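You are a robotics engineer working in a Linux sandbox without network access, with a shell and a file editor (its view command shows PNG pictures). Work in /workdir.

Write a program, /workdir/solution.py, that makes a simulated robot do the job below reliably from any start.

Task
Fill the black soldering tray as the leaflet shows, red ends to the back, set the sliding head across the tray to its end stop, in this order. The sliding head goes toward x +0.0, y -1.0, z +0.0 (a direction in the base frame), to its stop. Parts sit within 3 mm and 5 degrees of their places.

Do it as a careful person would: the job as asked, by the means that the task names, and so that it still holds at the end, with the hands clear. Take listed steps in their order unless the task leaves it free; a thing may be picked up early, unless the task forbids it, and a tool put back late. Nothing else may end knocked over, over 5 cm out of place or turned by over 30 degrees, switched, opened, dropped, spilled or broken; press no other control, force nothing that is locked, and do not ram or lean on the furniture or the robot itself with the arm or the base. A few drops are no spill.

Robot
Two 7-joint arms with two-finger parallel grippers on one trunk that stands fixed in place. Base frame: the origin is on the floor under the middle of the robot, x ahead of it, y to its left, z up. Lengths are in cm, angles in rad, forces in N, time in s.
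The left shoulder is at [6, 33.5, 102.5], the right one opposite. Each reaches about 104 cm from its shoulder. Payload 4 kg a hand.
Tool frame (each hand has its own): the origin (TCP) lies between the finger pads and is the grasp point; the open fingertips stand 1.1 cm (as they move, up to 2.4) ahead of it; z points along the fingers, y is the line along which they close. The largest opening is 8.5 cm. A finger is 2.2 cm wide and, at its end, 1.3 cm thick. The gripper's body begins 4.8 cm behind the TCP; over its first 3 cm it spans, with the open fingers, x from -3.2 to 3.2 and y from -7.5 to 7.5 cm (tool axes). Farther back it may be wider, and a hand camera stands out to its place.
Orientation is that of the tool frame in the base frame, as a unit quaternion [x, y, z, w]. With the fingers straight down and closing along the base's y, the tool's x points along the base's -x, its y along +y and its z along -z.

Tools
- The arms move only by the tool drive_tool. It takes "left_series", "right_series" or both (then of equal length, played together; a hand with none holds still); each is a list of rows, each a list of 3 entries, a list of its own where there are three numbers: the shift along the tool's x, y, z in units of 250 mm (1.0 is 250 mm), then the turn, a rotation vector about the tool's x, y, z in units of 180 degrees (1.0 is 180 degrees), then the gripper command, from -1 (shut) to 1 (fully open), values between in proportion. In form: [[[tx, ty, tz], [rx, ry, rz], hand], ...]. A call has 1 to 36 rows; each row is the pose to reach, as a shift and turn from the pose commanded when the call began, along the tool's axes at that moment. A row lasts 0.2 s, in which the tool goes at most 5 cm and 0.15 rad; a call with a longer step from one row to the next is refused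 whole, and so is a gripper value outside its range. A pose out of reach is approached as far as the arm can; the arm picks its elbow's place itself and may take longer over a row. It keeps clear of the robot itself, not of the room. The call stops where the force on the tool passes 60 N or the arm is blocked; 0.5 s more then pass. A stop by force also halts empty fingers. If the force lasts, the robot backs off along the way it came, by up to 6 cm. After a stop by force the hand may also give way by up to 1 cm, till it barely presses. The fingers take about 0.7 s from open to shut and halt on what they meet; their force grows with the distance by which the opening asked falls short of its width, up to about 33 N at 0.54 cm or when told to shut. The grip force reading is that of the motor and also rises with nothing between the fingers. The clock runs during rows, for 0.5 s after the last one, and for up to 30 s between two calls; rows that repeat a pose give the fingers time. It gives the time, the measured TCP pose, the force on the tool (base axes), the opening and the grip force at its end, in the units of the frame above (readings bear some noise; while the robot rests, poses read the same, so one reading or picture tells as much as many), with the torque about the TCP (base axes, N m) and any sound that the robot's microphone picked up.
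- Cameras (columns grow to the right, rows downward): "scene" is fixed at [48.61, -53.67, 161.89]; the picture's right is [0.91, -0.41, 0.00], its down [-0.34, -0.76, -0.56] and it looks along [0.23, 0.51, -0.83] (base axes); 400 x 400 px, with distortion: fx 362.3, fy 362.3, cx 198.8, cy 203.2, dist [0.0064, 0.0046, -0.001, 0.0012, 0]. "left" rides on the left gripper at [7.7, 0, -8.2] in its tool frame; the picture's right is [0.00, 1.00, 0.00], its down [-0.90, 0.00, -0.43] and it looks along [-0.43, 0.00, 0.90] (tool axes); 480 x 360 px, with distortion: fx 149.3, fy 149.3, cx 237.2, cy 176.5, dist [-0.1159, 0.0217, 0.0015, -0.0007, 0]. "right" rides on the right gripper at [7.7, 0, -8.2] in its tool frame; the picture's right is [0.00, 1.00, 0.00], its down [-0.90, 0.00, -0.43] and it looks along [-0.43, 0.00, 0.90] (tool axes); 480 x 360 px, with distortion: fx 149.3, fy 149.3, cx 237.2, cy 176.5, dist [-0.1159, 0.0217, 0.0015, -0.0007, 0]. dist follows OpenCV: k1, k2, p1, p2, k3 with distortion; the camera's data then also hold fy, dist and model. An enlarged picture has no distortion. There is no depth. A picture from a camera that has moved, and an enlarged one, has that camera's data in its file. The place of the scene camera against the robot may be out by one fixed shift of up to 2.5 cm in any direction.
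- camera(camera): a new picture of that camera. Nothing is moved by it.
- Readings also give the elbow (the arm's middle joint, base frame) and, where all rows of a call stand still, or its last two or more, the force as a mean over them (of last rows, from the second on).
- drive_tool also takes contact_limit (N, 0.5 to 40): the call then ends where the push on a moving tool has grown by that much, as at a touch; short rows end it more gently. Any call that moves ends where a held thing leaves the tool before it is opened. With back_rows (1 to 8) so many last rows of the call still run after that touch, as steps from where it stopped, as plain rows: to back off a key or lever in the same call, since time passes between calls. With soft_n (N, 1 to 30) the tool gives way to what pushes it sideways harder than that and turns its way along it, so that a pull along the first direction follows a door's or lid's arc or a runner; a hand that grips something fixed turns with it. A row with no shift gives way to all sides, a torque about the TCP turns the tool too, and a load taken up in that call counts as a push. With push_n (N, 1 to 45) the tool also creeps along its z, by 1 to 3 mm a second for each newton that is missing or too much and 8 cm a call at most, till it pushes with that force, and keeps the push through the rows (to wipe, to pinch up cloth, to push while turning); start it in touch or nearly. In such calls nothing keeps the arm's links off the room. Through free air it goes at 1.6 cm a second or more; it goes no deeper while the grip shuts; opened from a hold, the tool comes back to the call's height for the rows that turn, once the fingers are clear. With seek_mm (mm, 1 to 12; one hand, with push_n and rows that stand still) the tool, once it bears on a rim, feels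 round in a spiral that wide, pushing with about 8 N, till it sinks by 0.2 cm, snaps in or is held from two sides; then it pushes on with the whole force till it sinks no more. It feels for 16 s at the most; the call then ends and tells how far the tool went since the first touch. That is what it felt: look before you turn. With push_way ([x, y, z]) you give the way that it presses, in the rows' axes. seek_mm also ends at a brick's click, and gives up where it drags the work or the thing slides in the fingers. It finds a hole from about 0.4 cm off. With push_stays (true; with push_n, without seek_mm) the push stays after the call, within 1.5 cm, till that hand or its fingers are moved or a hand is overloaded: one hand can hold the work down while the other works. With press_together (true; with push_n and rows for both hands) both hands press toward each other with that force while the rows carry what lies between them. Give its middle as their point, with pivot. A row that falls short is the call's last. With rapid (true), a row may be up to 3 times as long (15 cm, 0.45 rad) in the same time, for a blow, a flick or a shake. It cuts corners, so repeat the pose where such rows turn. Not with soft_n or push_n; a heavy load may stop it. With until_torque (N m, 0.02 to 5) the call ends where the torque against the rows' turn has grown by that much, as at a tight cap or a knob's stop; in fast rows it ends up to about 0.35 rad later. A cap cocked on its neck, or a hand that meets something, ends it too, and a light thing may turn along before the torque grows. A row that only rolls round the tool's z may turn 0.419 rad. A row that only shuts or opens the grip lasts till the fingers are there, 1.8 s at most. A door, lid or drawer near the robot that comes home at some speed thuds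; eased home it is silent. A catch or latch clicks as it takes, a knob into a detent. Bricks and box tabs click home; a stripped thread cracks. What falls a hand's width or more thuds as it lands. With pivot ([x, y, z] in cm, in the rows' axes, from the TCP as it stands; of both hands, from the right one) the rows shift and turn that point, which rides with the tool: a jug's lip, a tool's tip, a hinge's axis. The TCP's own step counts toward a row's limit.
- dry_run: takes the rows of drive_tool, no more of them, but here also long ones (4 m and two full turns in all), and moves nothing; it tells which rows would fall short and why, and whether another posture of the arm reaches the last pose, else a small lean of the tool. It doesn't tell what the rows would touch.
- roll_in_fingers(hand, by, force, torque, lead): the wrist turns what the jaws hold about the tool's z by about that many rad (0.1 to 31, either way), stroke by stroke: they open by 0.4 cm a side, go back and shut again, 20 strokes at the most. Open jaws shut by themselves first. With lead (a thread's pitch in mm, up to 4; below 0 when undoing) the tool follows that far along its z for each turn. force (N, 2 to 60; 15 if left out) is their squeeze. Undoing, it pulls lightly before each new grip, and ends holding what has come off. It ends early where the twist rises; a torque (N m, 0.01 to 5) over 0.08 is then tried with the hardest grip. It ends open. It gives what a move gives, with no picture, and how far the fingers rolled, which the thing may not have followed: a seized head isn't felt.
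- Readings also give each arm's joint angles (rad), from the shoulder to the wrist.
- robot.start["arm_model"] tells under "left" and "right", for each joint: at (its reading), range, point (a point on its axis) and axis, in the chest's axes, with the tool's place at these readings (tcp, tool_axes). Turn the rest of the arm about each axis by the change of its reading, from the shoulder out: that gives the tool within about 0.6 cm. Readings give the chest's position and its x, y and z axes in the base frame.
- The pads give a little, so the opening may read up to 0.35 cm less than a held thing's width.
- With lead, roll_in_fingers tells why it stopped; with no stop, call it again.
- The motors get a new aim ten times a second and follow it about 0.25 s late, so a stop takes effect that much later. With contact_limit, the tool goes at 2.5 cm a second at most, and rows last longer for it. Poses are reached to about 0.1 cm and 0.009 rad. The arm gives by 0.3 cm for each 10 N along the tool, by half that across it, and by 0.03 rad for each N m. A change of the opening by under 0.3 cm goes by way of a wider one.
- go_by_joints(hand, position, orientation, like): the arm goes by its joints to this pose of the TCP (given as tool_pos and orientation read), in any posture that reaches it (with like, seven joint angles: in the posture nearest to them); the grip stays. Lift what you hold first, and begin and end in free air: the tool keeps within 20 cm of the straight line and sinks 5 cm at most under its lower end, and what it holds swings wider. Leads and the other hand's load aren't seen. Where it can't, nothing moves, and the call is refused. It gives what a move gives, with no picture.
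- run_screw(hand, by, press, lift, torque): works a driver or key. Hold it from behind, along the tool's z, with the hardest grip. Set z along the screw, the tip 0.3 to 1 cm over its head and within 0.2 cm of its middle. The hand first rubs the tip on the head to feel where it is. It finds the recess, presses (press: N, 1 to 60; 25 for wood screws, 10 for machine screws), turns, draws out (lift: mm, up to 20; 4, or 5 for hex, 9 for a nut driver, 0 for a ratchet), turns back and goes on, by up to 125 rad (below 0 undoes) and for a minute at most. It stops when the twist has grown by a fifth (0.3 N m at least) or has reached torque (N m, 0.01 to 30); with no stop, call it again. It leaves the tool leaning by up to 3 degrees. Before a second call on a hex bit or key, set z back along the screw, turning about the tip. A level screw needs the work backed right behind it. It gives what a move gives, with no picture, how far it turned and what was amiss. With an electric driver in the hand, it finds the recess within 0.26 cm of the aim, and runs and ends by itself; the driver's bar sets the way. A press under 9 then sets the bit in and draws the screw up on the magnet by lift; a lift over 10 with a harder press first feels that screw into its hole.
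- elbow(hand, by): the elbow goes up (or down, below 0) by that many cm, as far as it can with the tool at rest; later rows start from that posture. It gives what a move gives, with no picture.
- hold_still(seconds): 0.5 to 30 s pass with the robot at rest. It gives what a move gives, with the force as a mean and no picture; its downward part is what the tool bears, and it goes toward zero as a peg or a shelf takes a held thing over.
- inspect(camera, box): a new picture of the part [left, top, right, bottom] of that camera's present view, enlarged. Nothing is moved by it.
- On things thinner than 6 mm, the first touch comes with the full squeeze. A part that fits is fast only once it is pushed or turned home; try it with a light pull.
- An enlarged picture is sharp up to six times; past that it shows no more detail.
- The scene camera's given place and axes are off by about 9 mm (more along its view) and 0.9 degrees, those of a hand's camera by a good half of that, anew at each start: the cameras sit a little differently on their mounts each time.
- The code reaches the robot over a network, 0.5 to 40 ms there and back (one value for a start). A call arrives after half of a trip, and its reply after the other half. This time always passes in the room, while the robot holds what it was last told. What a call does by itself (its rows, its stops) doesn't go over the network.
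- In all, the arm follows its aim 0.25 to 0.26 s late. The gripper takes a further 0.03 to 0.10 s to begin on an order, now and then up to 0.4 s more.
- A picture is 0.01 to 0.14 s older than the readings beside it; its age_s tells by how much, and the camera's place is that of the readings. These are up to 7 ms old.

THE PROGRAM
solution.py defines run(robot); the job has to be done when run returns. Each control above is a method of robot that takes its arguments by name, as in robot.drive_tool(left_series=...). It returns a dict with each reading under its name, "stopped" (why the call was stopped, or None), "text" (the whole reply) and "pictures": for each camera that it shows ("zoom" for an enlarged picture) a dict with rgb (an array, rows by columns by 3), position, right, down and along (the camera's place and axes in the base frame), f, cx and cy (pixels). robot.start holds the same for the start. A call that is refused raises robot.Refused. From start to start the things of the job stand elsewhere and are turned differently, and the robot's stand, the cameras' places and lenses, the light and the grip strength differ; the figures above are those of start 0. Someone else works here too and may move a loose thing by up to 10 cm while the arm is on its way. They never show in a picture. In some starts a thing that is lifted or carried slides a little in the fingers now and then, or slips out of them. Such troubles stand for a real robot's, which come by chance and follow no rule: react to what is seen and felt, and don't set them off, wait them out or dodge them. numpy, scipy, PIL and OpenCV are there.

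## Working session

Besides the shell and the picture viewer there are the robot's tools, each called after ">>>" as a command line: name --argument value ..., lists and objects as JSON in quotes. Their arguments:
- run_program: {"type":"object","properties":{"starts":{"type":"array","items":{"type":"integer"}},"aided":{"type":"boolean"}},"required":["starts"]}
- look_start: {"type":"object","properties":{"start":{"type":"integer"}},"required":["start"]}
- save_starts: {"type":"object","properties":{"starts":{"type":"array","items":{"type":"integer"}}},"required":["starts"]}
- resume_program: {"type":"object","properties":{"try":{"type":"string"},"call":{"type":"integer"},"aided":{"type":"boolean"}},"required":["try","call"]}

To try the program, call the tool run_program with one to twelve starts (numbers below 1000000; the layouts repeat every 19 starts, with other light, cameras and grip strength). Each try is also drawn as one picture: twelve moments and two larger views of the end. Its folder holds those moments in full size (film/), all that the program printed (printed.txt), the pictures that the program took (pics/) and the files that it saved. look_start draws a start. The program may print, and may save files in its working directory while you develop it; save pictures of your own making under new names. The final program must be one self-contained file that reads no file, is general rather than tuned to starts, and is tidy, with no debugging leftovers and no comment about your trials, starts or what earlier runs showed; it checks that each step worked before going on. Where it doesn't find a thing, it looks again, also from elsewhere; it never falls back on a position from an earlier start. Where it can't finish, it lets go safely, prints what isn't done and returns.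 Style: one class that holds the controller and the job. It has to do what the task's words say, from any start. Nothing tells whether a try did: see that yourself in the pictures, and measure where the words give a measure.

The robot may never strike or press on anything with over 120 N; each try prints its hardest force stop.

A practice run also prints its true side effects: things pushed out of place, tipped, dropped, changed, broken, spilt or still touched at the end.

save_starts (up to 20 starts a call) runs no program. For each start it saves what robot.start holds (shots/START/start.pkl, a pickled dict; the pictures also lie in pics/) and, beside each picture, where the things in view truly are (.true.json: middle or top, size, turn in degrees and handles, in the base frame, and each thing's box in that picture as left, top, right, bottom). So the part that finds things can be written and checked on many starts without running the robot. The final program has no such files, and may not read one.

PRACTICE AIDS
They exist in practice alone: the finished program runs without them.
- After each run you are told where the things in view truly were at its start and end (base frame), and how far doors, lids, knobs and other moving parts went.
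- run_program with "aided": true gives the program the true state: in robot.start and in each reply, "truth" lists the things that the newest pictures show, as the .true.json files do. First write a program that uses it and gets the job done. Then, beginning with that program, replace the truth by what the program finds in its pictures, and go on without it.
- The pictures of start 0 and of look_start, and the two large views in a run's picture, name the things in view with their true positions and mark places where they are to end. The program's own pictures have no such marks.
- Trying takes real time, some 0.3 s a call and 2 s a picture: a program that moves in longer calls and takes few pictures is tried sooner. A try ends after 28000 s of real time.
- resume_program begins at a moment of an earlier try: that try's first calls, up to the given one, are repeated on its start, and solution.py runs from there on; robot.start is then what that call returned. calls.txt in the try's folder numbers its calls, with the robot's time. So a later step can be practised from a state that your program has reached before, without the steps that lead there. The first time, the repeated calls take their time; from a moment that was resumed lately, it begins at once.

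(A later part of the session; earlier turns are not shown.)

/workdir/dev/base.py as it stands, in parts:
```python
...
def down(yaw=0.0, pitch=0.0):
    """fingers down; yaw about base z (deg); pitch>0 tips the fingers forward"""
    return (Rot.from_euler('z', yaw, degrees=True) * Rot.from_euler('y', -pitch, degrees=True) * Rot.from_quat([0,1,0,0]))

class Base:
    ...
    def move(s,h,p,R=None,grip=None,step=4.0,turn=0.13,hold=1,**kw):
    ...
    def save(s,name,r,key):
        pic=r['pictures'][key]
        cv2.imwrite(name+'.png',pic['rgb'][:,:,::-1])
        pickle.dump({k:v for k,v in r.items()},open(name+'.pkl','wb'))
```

>>> run_program --starts '[1]' --aided true

```text
start 1: the program ran to its end; ended at 7 s after 12 calls; force stops 0; side effects: none; picture: runs/003_start1/film.png
truly, at the start (base frame, cm): red-ended solar panel middle [57.5, 29.0, 75.5], turned 179.0 degrees; red-ended solar panel middle [57.5, 22.3, 75.5], turned -179.0 degrees; red-ended solar panel middle [57.4, 15.6, 75.5], turned 0.0 degrees; red-ended solar panel middle [57.3, 8.9, 75.5], turned 178.0 degrees; red-ended solar panel middle [57.3, 2.2, 75.5], turned -2.0 degrees; red-ended solar panel middle [57.2, -4.5, 75.5], turned 179.0 degrees; red-ended solar panel middle [57.1, -11.2, 75.5], turned 177.0 degrees; red-ended solar panel middle [57.0, -17.9, 75.5], turned -1.0 degrees; copper link middle [64.9, 31.8, 74.7], turned -13.0 degrees; copper link middle [68.4, 31.8, 74.7], turned -23.0 degrees; copper link middle [72.9, 33.5, 74.7], turned -14.0 degrees; copper link middle [88.3, 27.8, 74.7], turned -17.0 degrees; hold-down bar middle [72.2, -31.2, 74.6], turned -2.0 degrees; hold-down bar middle [70.7, -37.6, 74.6], turned -11.0 degrees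; sliding head middle [76.1, 21.0, 85.6], slid to 0.0 (shut 0.0, open 41.0); long panel board middle [57.3, 5.6, 74.7], turned -91.0 degrees
truly, at the end (base frame, cm): red-ended solar panel middle [57.5, 29.0, 75.5], turned 179.0 degrees; red-ended solar panel middle [57.5, 22.3, 75.5], turned -179.0 degrees; red-ended solar panel middle [57.4, 15.6, 75.5], turned 0.0 degrees; red-ended solar panel middle [57.3, 8.9, 75.5], turned 178.0 degrees; red-ended solar panel middle [57.3, 2.2, 75.5], turned -2.0 degrees; red-ended solar panel middle [57.2, -4.5, 75.5], turned 179.0 degrees; red-ended solar panel middle [57.1, -11.2, 75.5], turned 177.0 degrees; red-ended solar panel middle [57.0, -17.9, 75.5], turned -1.0 degrees; copper link middle [64.9, 31.8, 74.7], turned -13.0 degrees; copper link middle [68.4, 31.8, 74.7], turned -23.0 degrees; copper link middle [72.9, 33.5, 74.7], turned -14.0 degrees; copper link middle [88.3, 27.8, 74.7], turned -17.0 degrees; hold-down bar middle [72.2, -31.2, 74.6], turned -2.0 degrees; hold-down bar middle [70.7, -37.6, 74.6], turned -11.0 degrees; sliding head middle [76.1, 21.0, 85.6], slid to 0.0 (shut 0.0, open 41.0); long panel board middle [57.3, 5.6, 74.7], turned -91.0 degrees
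truly, parts that move: sliding head slides from 0 (shut) to 410 (open) mm: 0 at the start, 0 to 0 on the way, 0 at the end
 0.0], [0.499, 0.5034, 0.7054], [0.668, 0.2952, -0.6831], [0.6006, -0.7559, 0.2606], [0.7829, 0.6221, 0.0], [0.0, 0.0, -1.0]], 'slides': [False, False, False, False, False, False, False], 'tcp': [45.83, 29.19, 7.8], 'tool_axes': [[-1.0, 0.0, 0.0], [0.0, 1.0, 0.0], [0.0, 0.0, -1.0]]}, 'right': {'at': [0.11118, 0.34697, -0.5681, 1.33204, 0.18413, 1.5146, 2.47924], 'range': [[-3.05433, 3.05433], [-2.19911, 2.19911], [-3.05433, 3.05433], [0.03491, 2.53073], [-3.05433, 3.05433], [-2.04204, 2.04204], [-3.05433, 3.05433]], 'point': [[6.0, -33.0, -12.84], [6.06, -33.53, 0.0], [13.24, -33.37, 19.78], [19.97, -32.08, 39.69], [36.0, -18.79, 38.63], [44.33, -12.27, 38.04], [44.32, -12.25, 21.29]], 'axis': [[0.0, 0.0, 1.0], [-0.111, 0.9938, 0.0], [-0.3379, -0.0377, -0.9404], [-0.5964, 0.7816, 0.183], [-0.7874, -0.6139, 0.0561], [-0.6149, 0.7886, 0.0001], [0.0, -0.0001, 1.0]], 'slides': [False, False, False, False, False, False, False], 'tcp': [44.32, -12.25, 7.09], 'tool_axes': [[-1.0, 0.0001, 0.0], [0.0001, 1.0, 0.0001], [0.0, 0.0001, -1.0]]}}
move right [ 70  -8 112] -> [ 70.06  -7.78 112.22] rot err [-0.0008  0.0014 -0.0018] None [-0.2, 0.6, 0.6] 8.52 t 2.2 []
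time: 2.2
left_tool_pos: [46.0, 29.2, 110.26]
left_orientation: [0.0, 1.0, 0.0, -0.001]
left_ft_force: [0.2, -0.4, 0.1]
left_ft_torque: [-0.03, -0.01, 0.02]
left_gripper_width: 8.52
left_grasp_force: 0.1
left_joint angles: [2.351, -0.787, 1.3, 1.468, 0.785, 1.834, 2.243]
left_elbow: [27.76, 53.05, 132.54]
right_tool_pos: [70.06, -7.78, 112.22]
right_orientation: [-0.001, 0.924, 0.0, 0.382]
right_ft_force: [-0.2, 0.6, 0.6]
right_ft_torque: [-0.02, 0.04, 0.04]
right_gripper_width: 8.52
right_grasp_force: 0.1
right_joint angles: [0.316, 0.478, -0.361, 1.311, 0.803, 0.829, 2.168]
right_elbow: [24.46, -27.91, 139.74]
right joints allow a turn about the tool's z of: [6.283, -1.047]
chest position: [-0.07, 0.04, 102.55]
chest axes: [[1.0, 0.0, 0.0], [0.0, 1.0, 0.0], [0.0, 0.0, 1.0]]
taken
1.73 times; it has an f, cx and cy of its own
{'position': array([ 58.85,  -7.78, 112.64]), 'right': array([-3.4e-03,  1.0e+00, -6.0e-04]), 'down': array([0.3362, 0.0017, 0.9418]), 'along': array([ 0.9418,  0.0029, -0.3362]), 'f': 257.8, 'cx': 232.9, 'cy': 236.0, 'age_s': 0.055, 'rgb': (358, 480, 3)}
move right [ 50 -20 112] -> [ 49.84 -20.23 111.99] rot err [-0.002 -0.006 -0.002] None [0.1, -0.1, -0.3] 8.52 t 4.4 []
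move left [ 72   5 110] -> [ 71.51   5.21 110.24] rot err [0.0045 0.0084 0.0003] None [0.5, 0.5, -0.1] 8.52 t 7.2 []
```

```bash
cd /workdir/runs/003_start1; ls . pics film; cat calls.txt; head -c 2500 printed.txt
```

```text
.:
calls.txt
film
film.png
leaf.pkl
leaf.png
leaf0.pkl
leaf0.png
leaf1.pkl
leaf1.png
leaf2.pkl
leaf2.png
leaf3.pkl
leaf3.png
leaf4.pkl
leaf4.png
leaf5.pkl
leaf5.png
leafl.pkl
leafl.png
leafz.pkl
leafz.png
pics
printed.txt
solution.py

film:
00_0s.png
01_0s.png
02_0s.png
03_7s.png
04_7s.png
05_7s.png
06_7s.png
07_7s.png
08_7s.png
09_7s.png
10_7s.png
11_7s.png

pics:
000_left.json
000_left.png
000_right.json
000_right.png
000_scene.json
000_scene.png
002_right.json
002_right.png
003_zoom.json
003_zoom.png
007_left.json
007_left.png
008_zoom.json
008_zoom.png
009_zoom.json
009_zoom.png
010_zoom.json
010_zoom.png
011_zoom.json
011_zoom.png
012_zoom.json
012_zoom.png
013_zoom.json
013_zoom.png
1 2.2 s drive_tool
2 2.2 s camera
3 2.2 s inspect
4 4.4 s drive_tool
5 7.2 s drive_tool
6 7.2 s camera
7 7.3 s inspect
8 7.3 s inspect
9 7.3 s inspect
10 7.4 s inspect
11 7.4 s inspect
12 7.5 s inspect
dict_keys(['stopped', 'text', 'time', 'left_tool_pos', 'left_orientation', 'left_ft_force', 'left_ft_torque', 'left_gripper_width', 'left_grasp_force', 'left_joint angles', 'left_elbow', 'right_tool_pos', 'right_orientation', 'right_ft_force', 'right_ft_torque', 'right_gripper_width', 'right_grasp_force', 'right_joint angles', 'right_elbow', 'chest position', 'chest axes', 'truth', 'pictures', 'arm_model'])
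{'left': {'at': [2.35183, -0.78784, 1.30097, 1.46747, 0.7861, 1.83434, 2.24222], 'range': [[-3.05433, 3.05433], [-2.19911, 2.19911], [-3.05433, 3.05433], [0.03491, 2.53073], [-3.05433, 3.05433], [-2.04204, 2.04204], [-3.05433, 3.05433]], 'point': [[6.0, 33.0, -12.84], [6.38, 32.62, 0.0], [17.33, 42.76, 14.84], [27.4, 53.16, 30.12], [39.5, 37.22, 35.98], [45.85, 29.2, 38.75], [45.83, 29.19, 22.0]], 'axis': [[0.0, 0.0, -1.0], [0.7102, -0.704, 0.0], [0.499, 0.5034, 0.7054], [0.668, 0.2952, -0.6831], [0.6006, -0.7559, 0.2606], [0.7829, 0.6221, 0.0], [0.0, 0.0, -1.0]], 'slides': [False, False, False, False, False, False, False], 'tcp': [45.83, 29.19, 7.8], 'tool_axes': [[-1.0, 0.0, 0.0], [0.0, 1.0, 0.0], [0.0, 0.0, -1.0]]}, 'right': {'at': [0.11118, 0.34697, -0.5681, 1.33204, 0.18413, 1.5146, 2.47924], 'range': [[-3.05433, 3.05433], [-2.19911, 2.19911], [-3.05433, 3.05433], [0.03491, 2.53073], [-3.05433, 3.05433], [-2.04204, 2.04204], [-3.05433, 3.05433]], 'point': [[6.0, -33.0, -12.84], [6.06, -33.53, 0.0], [13.24, -33.37, 19.78], [19.97, -32.08, 39.69], [36.0, -18.79, 38.63], [44.33, -12.27, 38.04], [44.32, -12.25, 21.29]], 'axis': [[0.0, 0.0, 1.0], [-0.111, 0.9938, 0.0], [-0.3379, -0.0377, -0.9404], [-0.5964, 0.7816, 0.183], [-0.7874, -0.6139, 0.0561], [-0.6149, 0.7886, 0.0001], [0.0, -0.0001, 1.0]], 'slides': [False, False, False, False, False, False, False], 'tcp': [44.32, -12.25, 7.09], 'tool_axes': [[-1.0, 0.0001, 0.0], [0.0001, 1.0, 0.0001], [0.0, 0.0001, -1.0]]}}
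move right [ 70  -8 112] -> [ 70.06  -7.78 112.22] rot err [-0.0008  0.0014 -0.0018] None [-0.2, 0.6, 0.6] 8.52 t 2.2 []
time: 2.2
left_tool_pos: [46.0, 29.2, 110.26]
left_orientation: [0.0, 1.0, 0.0, -0.001]
left_ft_force: [0.2, -0.4, 0.1]
left_ft_torque: [-0.03, -0.01, 0.02]
left_gripper_width: 8.52
left_grasp_force: 0.1
left_joint angles: [2.351, -0.787, 1.3, 1.468, 0.785, 1.834, 2.243]
left_elbow: [27.76, 53.05, 132.54]
right_tool_pos: [70.06, -7.78, 112.22]
right_orientation: [-0.001, 0.924, 0.0, 0.382]
right_ft_force: [-0.2, 0.6, 0.6]
right_ft_torque: [-0.02, 0.04, 0.04]
right_gripper
```

View /workdir/runs/003_start1/film.png

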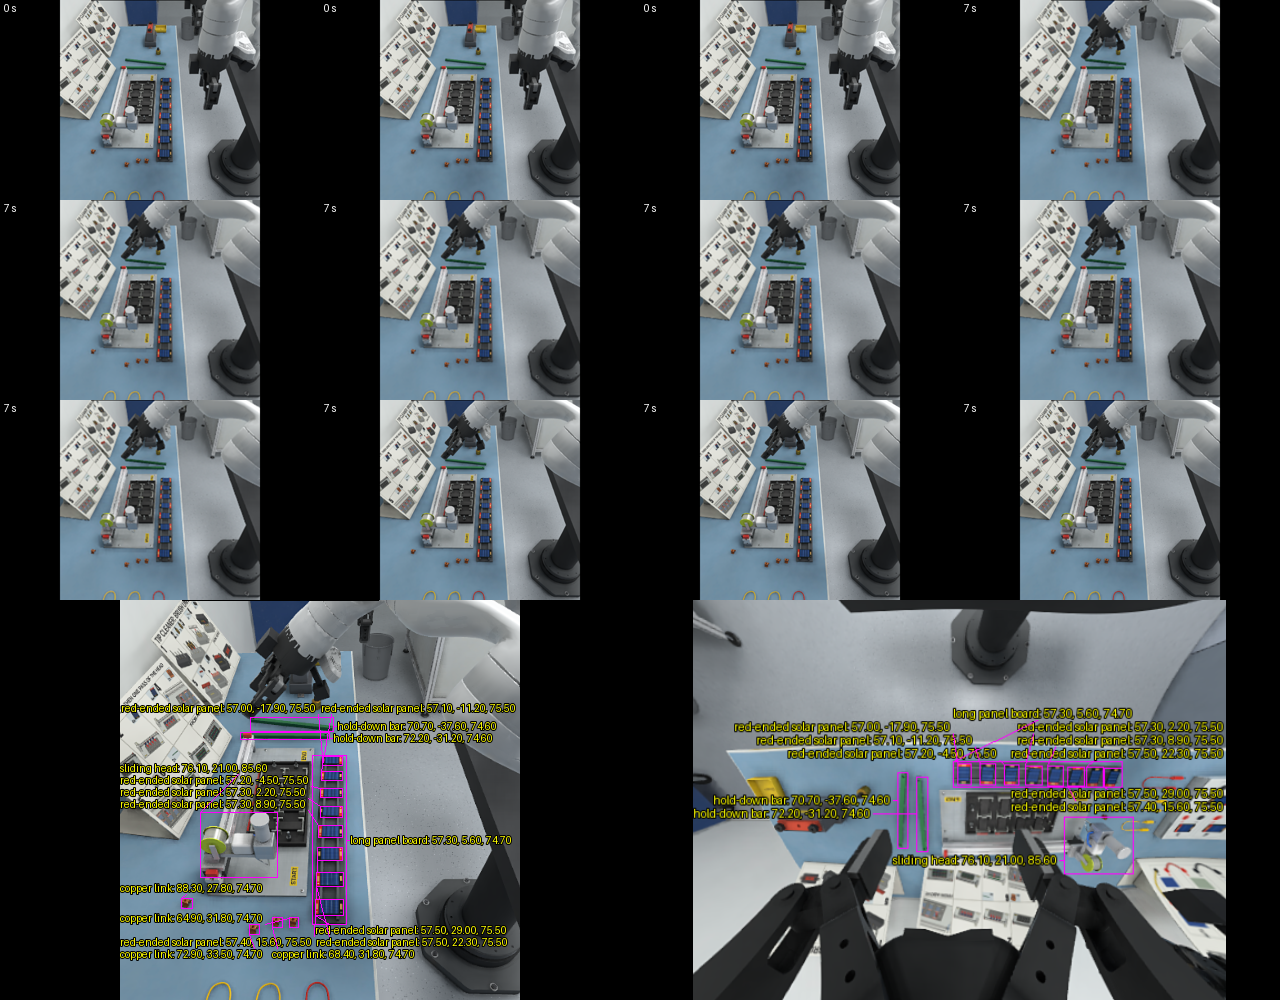

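```bash
cd /workdir/runs/003_start1; python3 -c "
from PIL import Image
ims=[Image.open(f'leaf{i}.png') for i in range(6)]
w,h=ims[0].size; print(w,h)
im=Image.new('RGB',(3*w,2*h))
for i,x in enumerate(ims): im.paste(x,((i%3)*w,(i//3)*h))
im.rotate(180).save('/tmp/a.png')
im=Image.new('RGB',(1440,360))
for i,n in enumerate(['leaf','leafz','leafl']): im.paste(Image.open(n+'.png').rotate(180),(480*i,0))
im.save('/tmp/b.png')
"
```

```text
480 358
```

View /tmp/a.png

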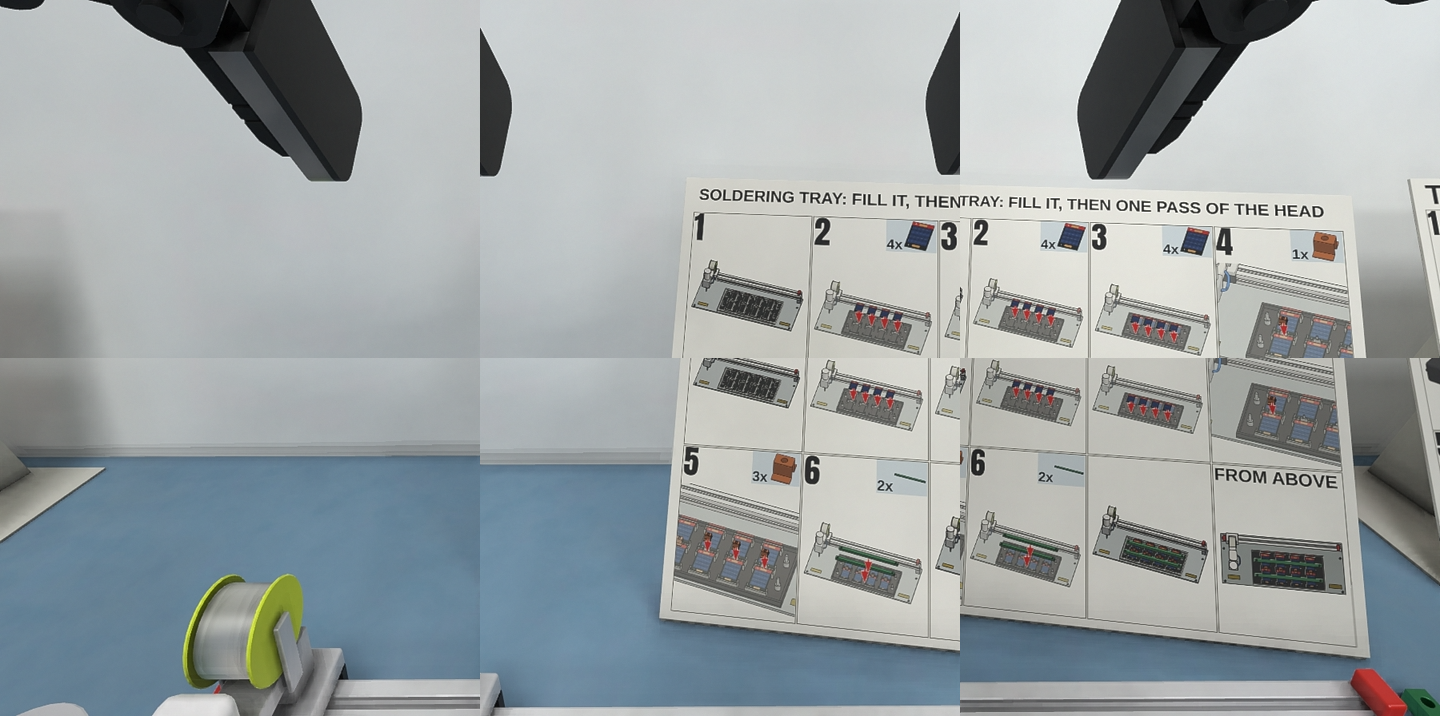

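View /tmp/b.png

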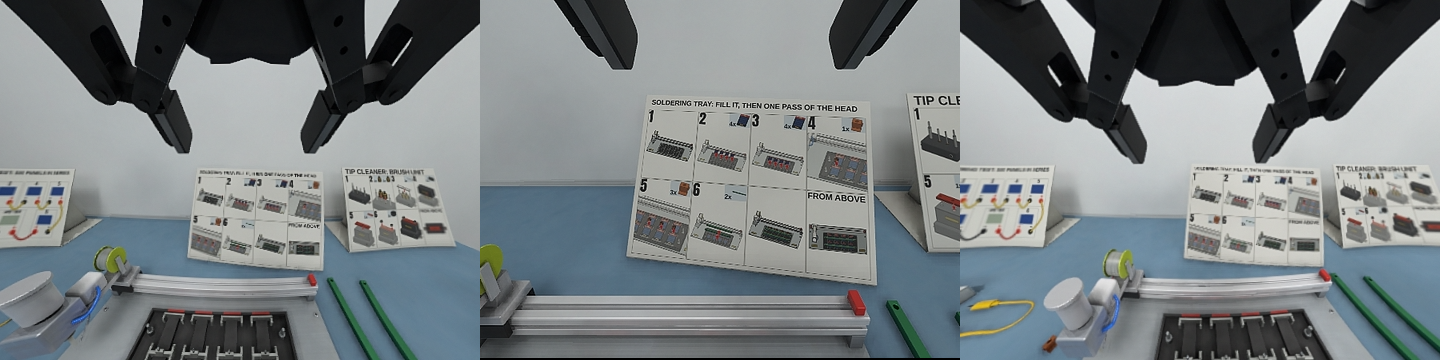

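```bash
cd /workdir; cat >> dev/base.py <<'EOF'

def project(pic,P):
    P=np.atleast_2d(np.array(P,float))-pic['position']
    z=P@pic['along']; x=P@pic['right']/z; y=P@pic['down']/z
    if 'dist' in pic:
        k1,k2,p1,p2,k3=pic['dist']; r2=x*x+y*y; g=1+k1*r2+k2*r2**2+k3*r2**3
        x,y=x*g+2*p1*x*y+p2*(r2+2*x*x), y*g+p1*(r2+2*y*y)+2*p2*x*y
    return np.stack([pic['cx']+pic['f']*x,pic['cy']+pic.get('fy',pic['f'])*y],1)

def zoom_at(b,h,P,name,half=40):
    r=b.robot.camera(camera=h); pic=r['pictures'][h]
    out=[]
    for i,p in enumerate(np.atleast_2d(P)):
        u,v=project(pic,p)[0]
        u=np.clip(u,half,480-half); v=np.clip(v,half*.75,360-half*.75)
        z=b.robot.inspect(camera=h,box=[int(u-half),int(v-half*.75),int(u+half),int(v+half*.75)])
        b.save(f'{name}_{i}',z,'zoom'); out.append(z)
    b.save(name,r,h)
EOF
cat > solution.py <<'EOF'
import sys
exec(open('/workdir/dev/base.py').read())
def run(robot):
    b=Base(robot)
    b.move('left',[46,35,112],down(0,0))
    r=b.move('right',[86,-12,105],down(0,45))
    r=robot.camera(camera='right'); b.save('leaf',r,'right')
    for i,(u,v) in enumerate([(u,v) for v in (50,105,160) for u in (130,200,270)]):
        r=robot.inspect(camera='right',box=[u,v,u+80,v+60]); b.save(f'leaf{i}',r,'zoom')
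    b.move('right',[72,0,95],down(0,0))
    b.move('right',[72,0,88],down(0,0))
    zoom_at(b,'right',[[x,y,76] for x in (68,75) for y in (-11,-4,4,11)],'tray',half=40)
    b.move('right',[72,-30,95],down(0,0))
    b.move('right',[68,-34,84],down(0,0))
    zoom_at(b,'right',[[58.5,-31,75],[66,-31,75],[57.5,-17.9,75.5]],'bar',half=40)
    b.move('right',[50,-30,110],down(0,0))
    b.move('left',[68,35,105],down(0,0))
    b.move('left',[68,35,82],down(0,0))
    zoom_at(b,'left',[[64.9,31.8,74.7],[68.4,31.8,74.7],[57.5,29,75.5]],'link',half=30)
EOF
```

```text
(no output)
```

>>> run_program --starts '[1]' --aided true

```text
start 1: the program ran to its end; ended at 19 s after 36 calls; force stops 0; side effects: none; picture: runs/004_start1/film.png
truly, at the start (base frame, cm): red-ended solar panel middle [57.5, 29.0, 75.5], turned 179.0 degrees; red-ended solar panel middle [57.5, 22.3, 75.5], turned -179.0 degrees; red-ended solar panel middle [57.4, 15.6, 75.5], turned 0.0 degrees; red-ended solar panel middle [57.3, 8.9, 75.5], turned 178.0 degrees; red-ended solar panel middle [57.3, 2.2, 75.5], turned -2.0 degrees; red-ended solar panel middle [57.2, -4.5, 75.5], turned 179.0 degrees; red-ended solar panel middle [57.1, -11.2, 75.5], turned 177.0 degrees; red-ended solar panel middle [57.0, -17.9, 75.5], turned -1.0 degrees; copper link middle [64.9, 31.8, 74.7], turned -13.0 degrees; copper link middle [68.4, 31.8, 74.7], turned -23.0 degrees; copper link middle [72.9, 33.5, 74.7], turned -14.0 degrees; copper link middle [88.3, 27.8, 74.7], turned -17.0 degrees; hold-down bar middle [72.2, -31.2, 74.6], turned -2.0 degrees; hold-down bar middle [70.7, -37.6, 74.6], turned -11.0 degrees; sliding head middle [76.1, 21.0, 85.6], slid to 0.0 (shut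 0.0, open 41.0); long panel board middle [57.3, 5.6, 74.7], turned -91.0 degrees
truly, at the end (base frame, cm): red-ended solar panel middle [57.5, 29.0, 75.5], turned 179.0 degrees; red-ended solar panel middle [57.5, 22.3, 75.5], turned -179.0 degrees; red-ended solar panel middle [57.4, 15.6, 75.5], turned 0.0 degrees; red-ended solar panel middle [57.3, 8.9, 75.5], turned 178.0 degrees; red-ended solar panel middle [57.3, 2.2, 75.5], turned -2.0 degrees; red-ended solar panel middle [57.2, -4.5, 75.5], turned 179.0 degrees; red-ended solar panel middle [57.1, -11.2, 75.5], turned 177.0 degrees; red-ended solar panel middle [57.0, -17.9, 75.5], turned -1.0 degrees; copper link middle [64.9, 31.8, 74.7], turned -13.0 degrees; copper link middle [68.4, 31.8, 74.7], turned -23.0 degrees; copper link middle [72.9, 33.5, 74.7], turned -14.0 degrees; copper link middle [88.3, 27.8, 74.7], turned -17.0 degrees; hold-down bar middle [72.2, -31.2, 74.6], turned -2.0 degrees; hold-down bar middle [70.7, -37.6, 74.6], turned -11.0 degrees; sliding head middle [76.1, 21.0, 85.6], slid to 0.0 (shut 0.0, open 41.0); yellow test lead middle [68.5, 47.8, 74.3]
truly, parts that move: sliding head slides from 0 (shut) to 410 (open) mm: 0 at the start, 0 to 0 on the way, 0 at the end
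move left [ 46  35 112] -> [ 45.9   34.94 111.88] rot err [0.    0.002 0.   ] None [-0.7, 0.0, 0.6] 8.52 t 1.2 []
move right [ 86 -12 105] -> [ 86.21 -12.01 105.27] rot err [-0.0026 -0.0005 -0.0011] None [-0.2, 0.5, -0.7] 8.52 t 4.2 []
move right [72  0 95] -> [76.3  -3.74 97.73] rot err [-0.004  -0.2547 -0.002 ] None [-0.1, -0.2, -0.6] 8.52 t 6.4 []
move right [72  0 88] -> [75.03 -2.9  95.21] rot err [ 0.     -0.1983  0.002 ] None [-0.5, -1.0, 0.4] 8.52 t 8.4 []
move right [ 72 -30  95] -> [ 71.7  -30.11  95.37] rot err [-0.004  0.    -0.002] None [-0.7, -0.3, -0.2] 8.52 t 11.2 []
move right [ 68 -34  84] -> [ 68.16 -33.58  83.86] rot err [-0.002  0.    -0.004] None [-0.3, 0.0, -0.7] 8.52 t 12.7 []
move right [ 50 -30 110] -> [ 49.79 -29.98 110.18] rot err [0.    0.004 0.008] None [-0.4, 0.2, 0.4] 8.52 t 15.4 []
move left [ 68  35 105] -> [ 67.79  34.85 105.15] rot err [0.    0.002 0.   ] None [0.1, 0.2, -0.3] 8.52 t 17.3 []
move left [68 35 82] -> [68.54 35.31 82.29] rot err [-0.002 -0.008 -0.002] None [0.4, 0.9, 0.8] 8.52 t 19.2 []
```

```bash
cd /workdir/runs/004_start1; cat > /workdir/dev/mont.py <<'EOF'
import sys
from PIL import Image
out,cols,rot=sys.argv[1],int(sys.argv[2]),int(sys.argv[3])
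ims=[Image.open(f).convert('RGB').rotate(rot) for f in sys.argv[4:]]
w=max(i.size[0] for i in ims);h=max(i.size[1] for i in ims)
rows=(len(ims)+cols-1)//cols
im=Image.new('RGB',(cols*w,rows*h))
for i,x in enumerate(ims): im.paste(x,((i%cols)*w,(i//cols)*h))
im.save(out)
EOF
python3 /workdir/dev/mont.py /tmp/a.png 3 180 leaf8.png leaf7.png leaf6.png leaf5.png leaf4.png leaf3.png leaf2.png leaf1.png leaf0.png
python3 /workdir/dev/mont.py /tmp/b.png 4 180 bar.png bar_0.png bar_1.png bar_2.png link.png link_0.png link_1.png link_2.png
python3 -c "
import pickle
print(pickle.load(open('tray.pkl','rb'))['text'])
r=pickle.load(open('tray.pkl','rb'))
print({k:v for k,v in r.items() if k not in ('pictures','truth')})
"
```

```text
taken
{'stopped': None, 'text': 'taken', 'taken': ''}
```

View /tmp/a.png

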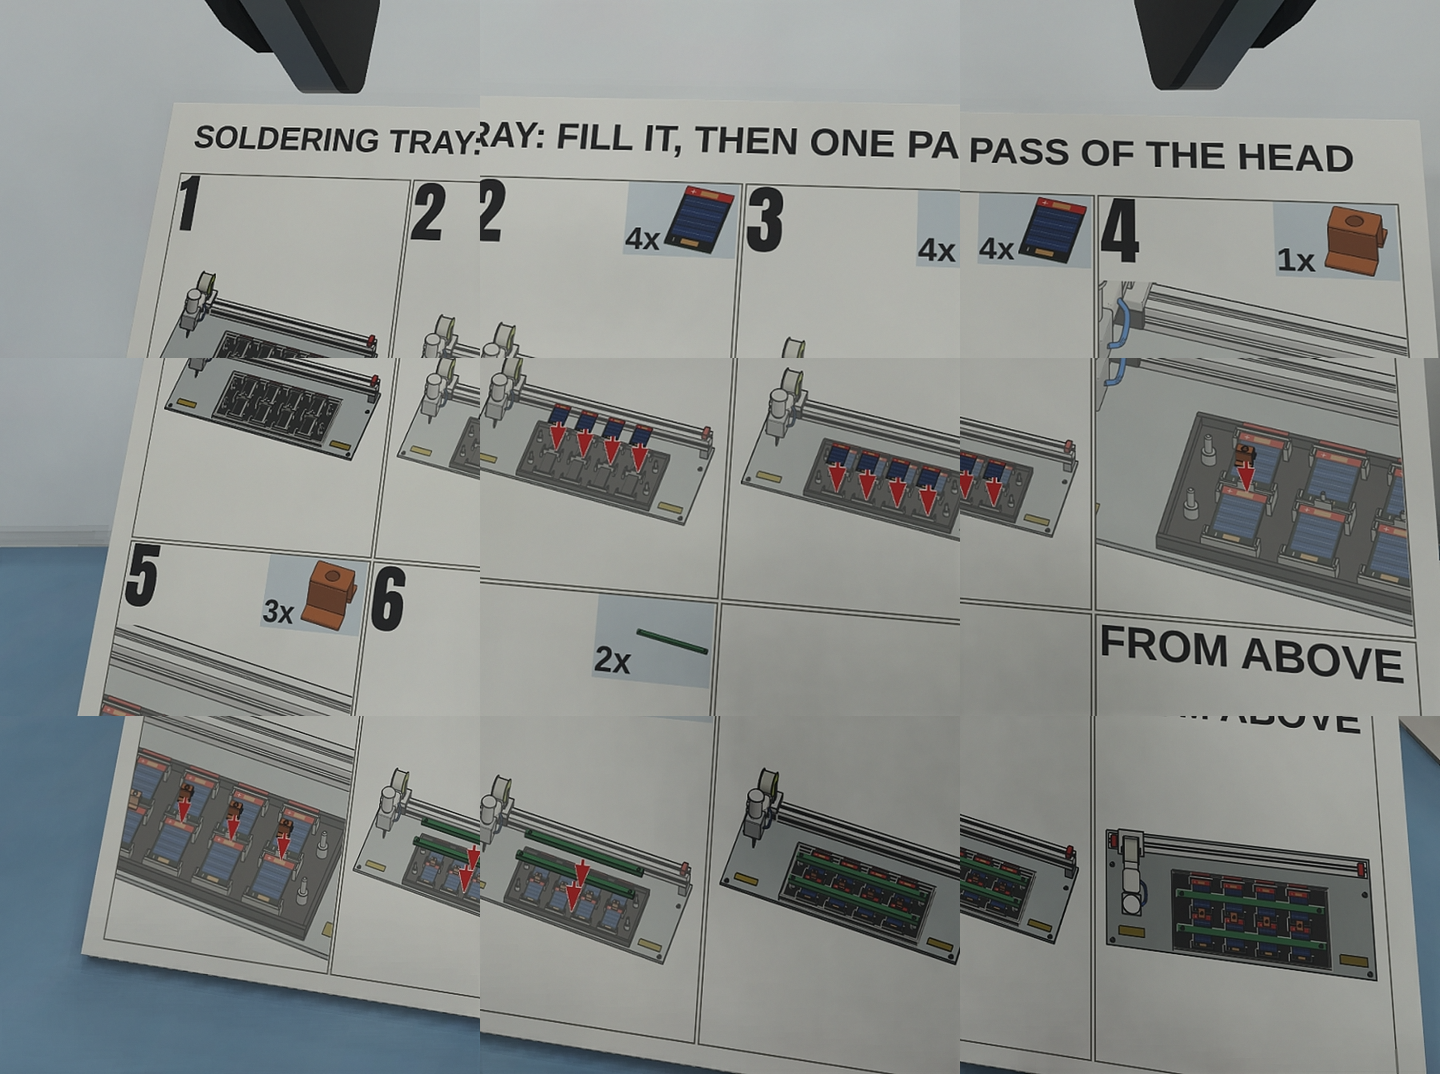

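View /tmp/b.png

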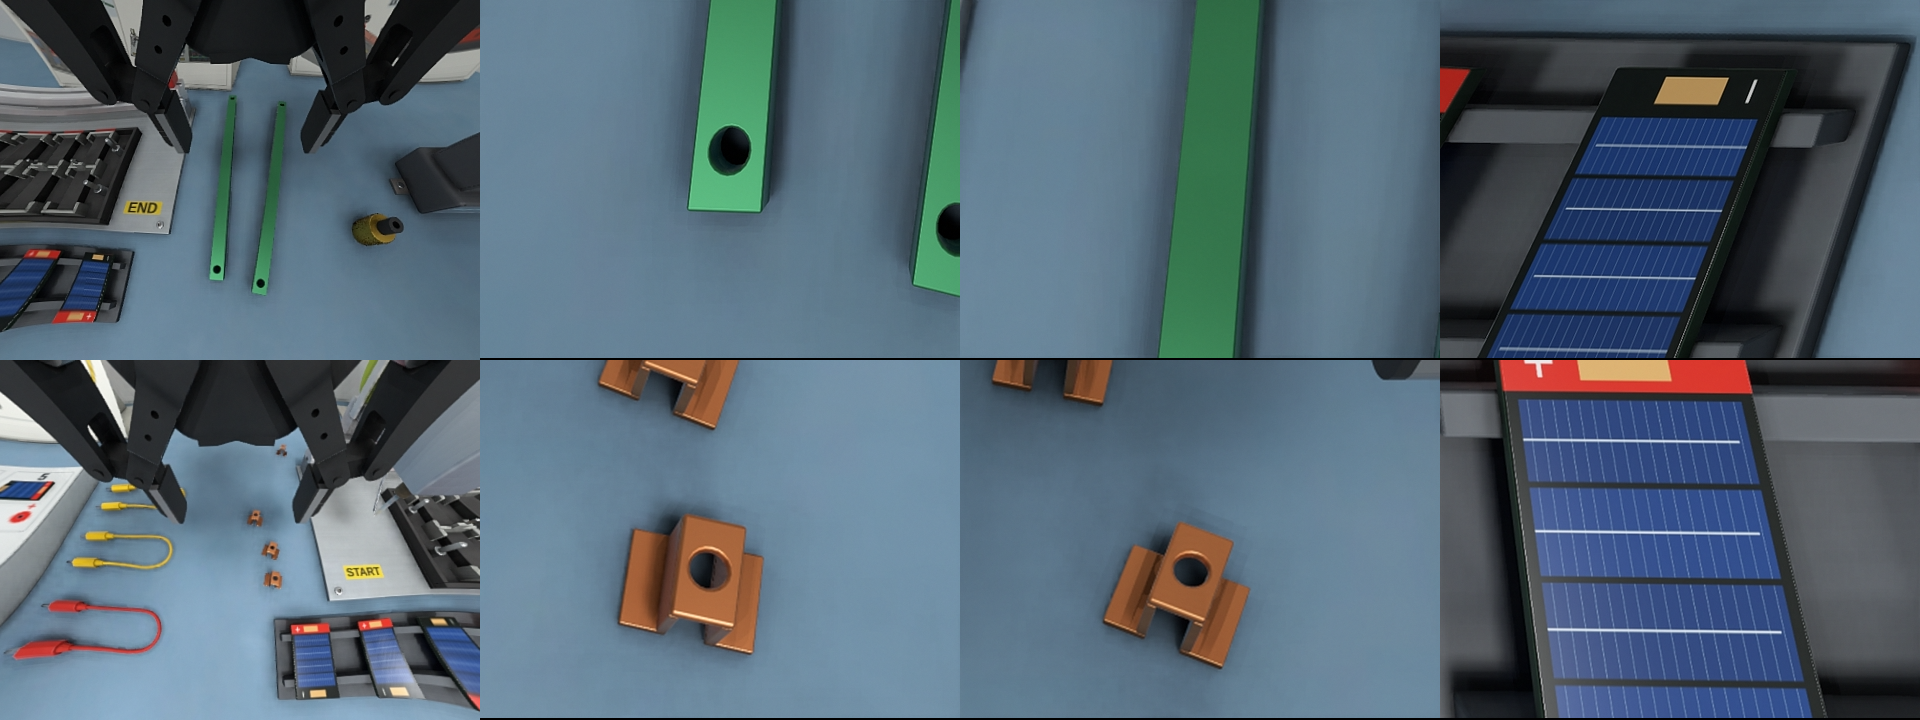

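```bash
cd /workdir/runs/004_start1; python3 /workdir/dev/mont.py /tmp/a.png 3 180 tray.png tray_7.png tray_6.png tray_5.png tray_4.png tray_3.png tray_2.png tray_1.png tray_0.png; cat calls.txt | head -20
```

```text
1 1.2 s drive_tool
2 4.2 s drive_tool
3 4.2 s camera
4 4.3 s inspect
5 4.3 s inspect
6 4.4 s inspect
7 4.4 s inspect
8 4.4 s inspect
9 4.5 s inspect
10 4.5 s inspect
11 4.5 s inspect
12 4.6 s inspect
13 6.4 s drive_tool
14 8.4 s drive_tool
15 8.4 s camera
16 8.4 s inspect
17 8.5 s inspect
18 8.5 s inspect
19 8.6 s inspect
20 8.6 s inspect
```

View /tmp/a.png

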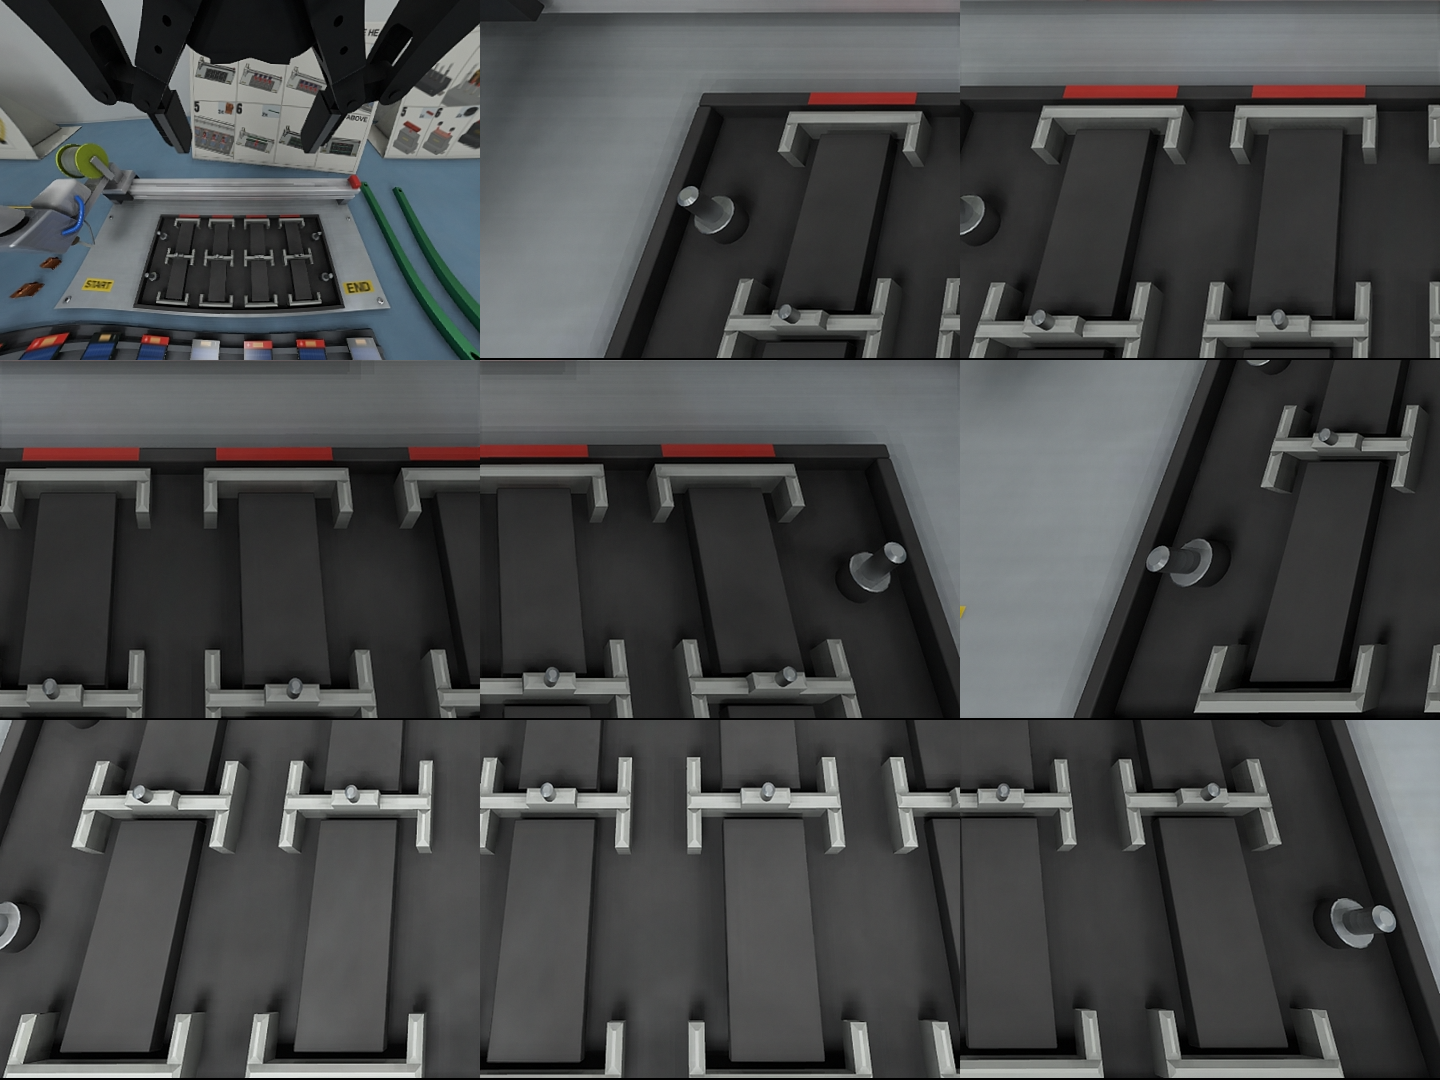

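View /workdir/runs/004_start1/film.png

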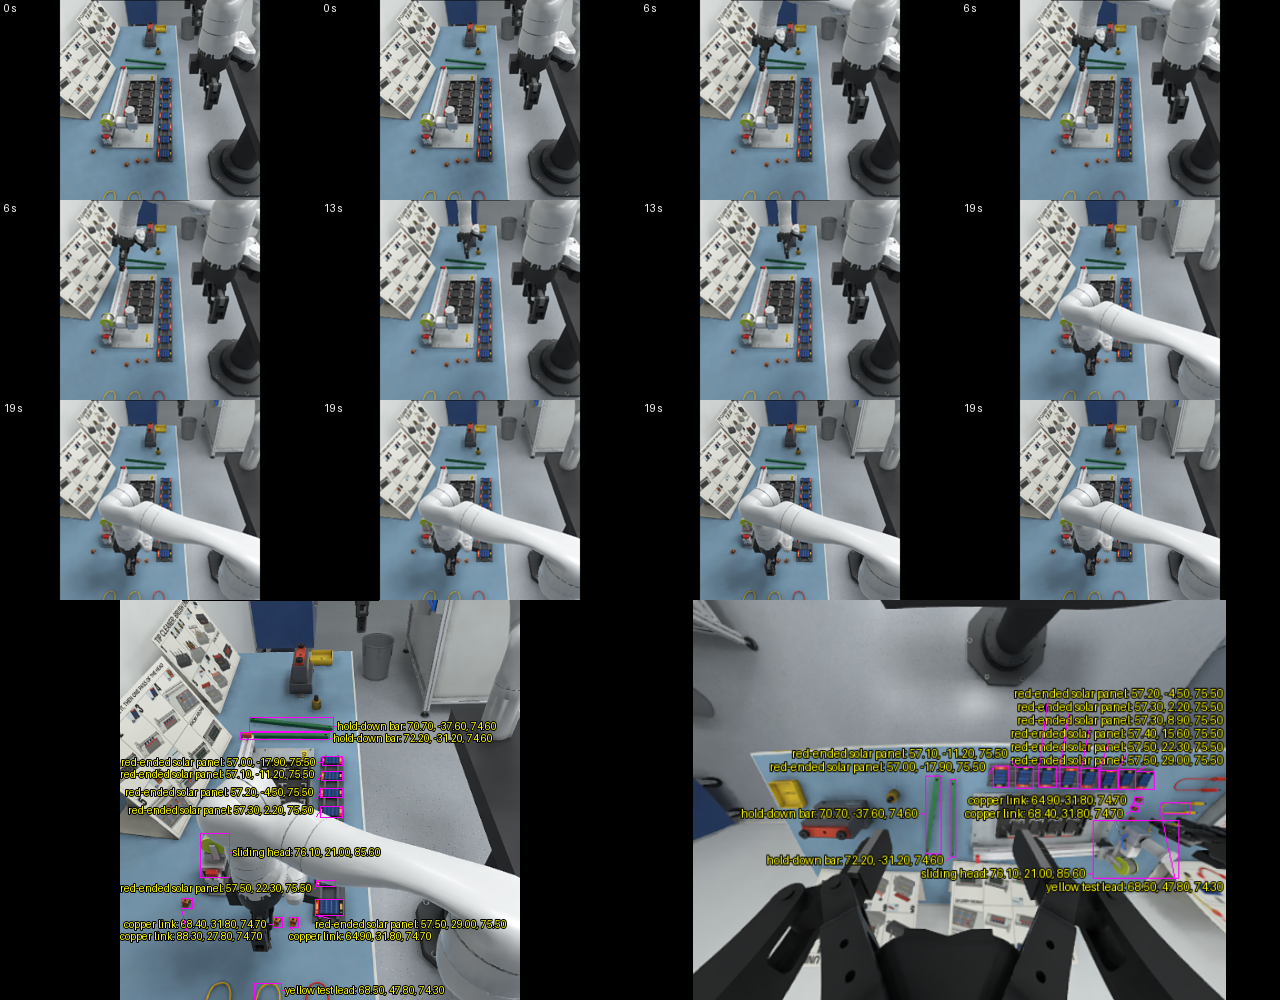

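```bash
cd /workdir; python3 -c "
import pickle,numpy as np
for s in range(19):
    d=pickle.load(open(f'shots/{s}/start.pkl','rb'))
    print(s,[ (np.round(d['pictures'][h]['position']-d[h+'_tool_pos'],2).tolist(), d['pictures'][h]['along'].tolist()) for h in ('left','right')], d['pictures']['left']['dist'], d['pictures']['left']['cx'],d['pictures']['left']['cy'], d['left_joint angles'][6], d['right_joint angles'][6])
"; python3 dev/mont.py /tmp/a.png 4 180 $(for i in 0 2 3 4 5 6 7 8 9 10 11 12; do echo shots/$i/pics/000_right.png; done)
```

```text
0 [([-7.69, -0.1, 7.96], [0.4312, 0.0, -0.9022]), ([-7.82, -0.04, 8.26], [0.4305, -0.0001, -0.9026])] [-0.1159  0.0217  0.0015 -0.0007  0.    ] 237.2 176.5 2.738 2.48
1 [([-7.89, -0.06, 8.12], [0.4299, 0.0003, -0.9029]), ([-7.63, 0.21, 8.14], [0.43, 0.0027, -0.9028])] [-0.1159  0.0217  0.0015 -0.0007  0.    ] 237.2 176.5 2.243 2.478
2 [([-7.72, 0.02, 7.87], [0.4329, 0.0018, -0.9015]), ([-7.57, -0.06, 8.17], [0.4311, 0.0004, -0.9023])] [-0.1159  0.0217  0.0015 -0.0007  0.    ] 237.2 176.5 2.367 2.459
3 [([-7.58, 0.08, 7.9], [0.432, -0.0013, -0.9019]), ([-7.64, -0.15, 8.24], [0.4304, -0.0009, -0.9026])] [-0.1159  0.0217  0.0015 -0.0007  0.    ] 237.2 176.5 2.721 2.503
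4 [([-7.66, 0.01, 7.89], [0.4321, 0.001, -0.9018]), ([-7.74, -0.04, 8.2], [0.4314, -0.0006, -0.9022])] [-0.1159  0.0217  0.0015 -0.0007  0.    ] 237.2 176.5 2.283 2.429
5 [([-7.73, -0.07, 7.96], [0.4309, -0.0023, -0.9024]), ([-7.67, -0.03, 8.15], [0.4305, 0.0003, -0.9026])] [-0.1159  0.0217  0.0015 -0.0007  0.    ] 237.2 176.5 -2.843 2.508
6 [([-7.77, 0.19, 8.21], [0.4297, -0.0038, -0.903]), ([-7.57, 0.1, 8.23], [0.4304, 0.001, -0.9027])] [-0.1159  0.0217  0.0015 -0.0007  0.    ] 237.2 176.5 2.789 2.471
7 [([-7.49, 0.08, 8.09], [0.4321, 0.0003, -0.9019]), ([-7.64, -0.11, 8.2], [0.4303, -0.0013, -0.9027])] [-0.1159  0.0217  0.0015 -0.0007  0.    ] 237.2 176.5 2.337 2.47
8 [([-7.85, -0.02, 8.14], [0.4307, 0.0014, -0.9025]), ([-7.9, 0.19, 8.17], [0.4314, -0.0006, -0.9022])] [-0.1159  0.0217  0.0015 -0.0007  0.    ] 237.2 176.5 2.721 2.454
9 [([-7.71, -0.06, 7.88], [0.4299, -0.0003, -0.9029]), ([-7.71, 0.14, 8.19], [0.4296, 0.002, -0.903])] [-0.1159  0.0217  0.0015 -0.0007  0.    ] 237.2 176.5 2.423 2.487
10 [([-7.77, -0.13, 7.95], [0.433, -0.0004, -0.9014]), ([-7.65, -0.13, 8.21], [0.4309, 0.0005, -0.9024])] [-0.1159  0.0217  0.0015 -0.0007  0.    ] 237.2 176.5 2.709 2.447
11 [([-7.5, -0.17, 7.93], [0.43, -0.0016, -0.9028]), ([-7.78, 0.14, 8.22], [0.4312, -0.0005, -0.9022])] [-0.1159  0.0217  0.0015 -0.0007  0.    ] 237.2 176.5 -2.951 2.431
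12 [([-7.65, -0.04, 7.89], [0.4301, -0.0002, -0.9028]), ([-7.83, -0.03, 8.18], [0.4316, 0.0008, -0.9021])] [-0.1159  0.0217  0.0015 -0.0007  0.    ] 237.2 176.5 2.595 2.517
13 [([-7.68, -0.08, 8.04], [0.4317, 0.0011, -0.9021]), ([-7.74, -0.06, 8.1], [0.4302, -0.0007, -0.9027])] [-0.1159  0.0217  0.0015 -0.0007  0.    ] 237.2 176.5 2.318 2.433
14 [([-7.73, 0.08, 7.9], [0.4312, -0.0014, -0.9023]), ([-7.61, 0.04, 8.13], [0.4294, 0.0014, -0.9031])] [-0.1159  0.0217  0.0015 -0.0007  0.    ] 237.2 176.5 2.33 2.506
15 [([-7.81, 0.02, 7.88], [0.4294, 0.0003, -0.9032]), ([-7.54, -0.18, 8.25], [0.4301, -0.0004, -0.9028])] [-0.1159  0.0217  0.0015 -0.0007  0.    ] 237.2 176.5 2.693 2.489
16 [([-7.84, 0.05, 7.84], [0.4312, 0.0005, -0.9023]), ([-7.87, 0.02, 8.38], [0.4296, -0.0016, -0.903])] [-0.1159  0.0217  0.0015 -0.0007  0.    ] 237.2 176.5 2.693 2.484
17 [([-7.68, -0.05, 7.97], [0.4305, 0.0005, -0.9026]), ([-7.86, -0.07, 8.1], [0.4313, 0.0011, -0.9022])] [-0.1159  0.0217  0.0015 -0.0007  0.    ] 237.2 176.5 2.726 2.482
18 [([-7.69, 0.06, 8.04], [0.4303, -0.0023, -0.9026]), ([-7.87, -0.14, 8.24], [0.4299, -0.0001, -0.9029])] [-0.1159  0.0217  0.0015 -0.0007  0.    ] 237.2 176.5 2.843 2.466
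```

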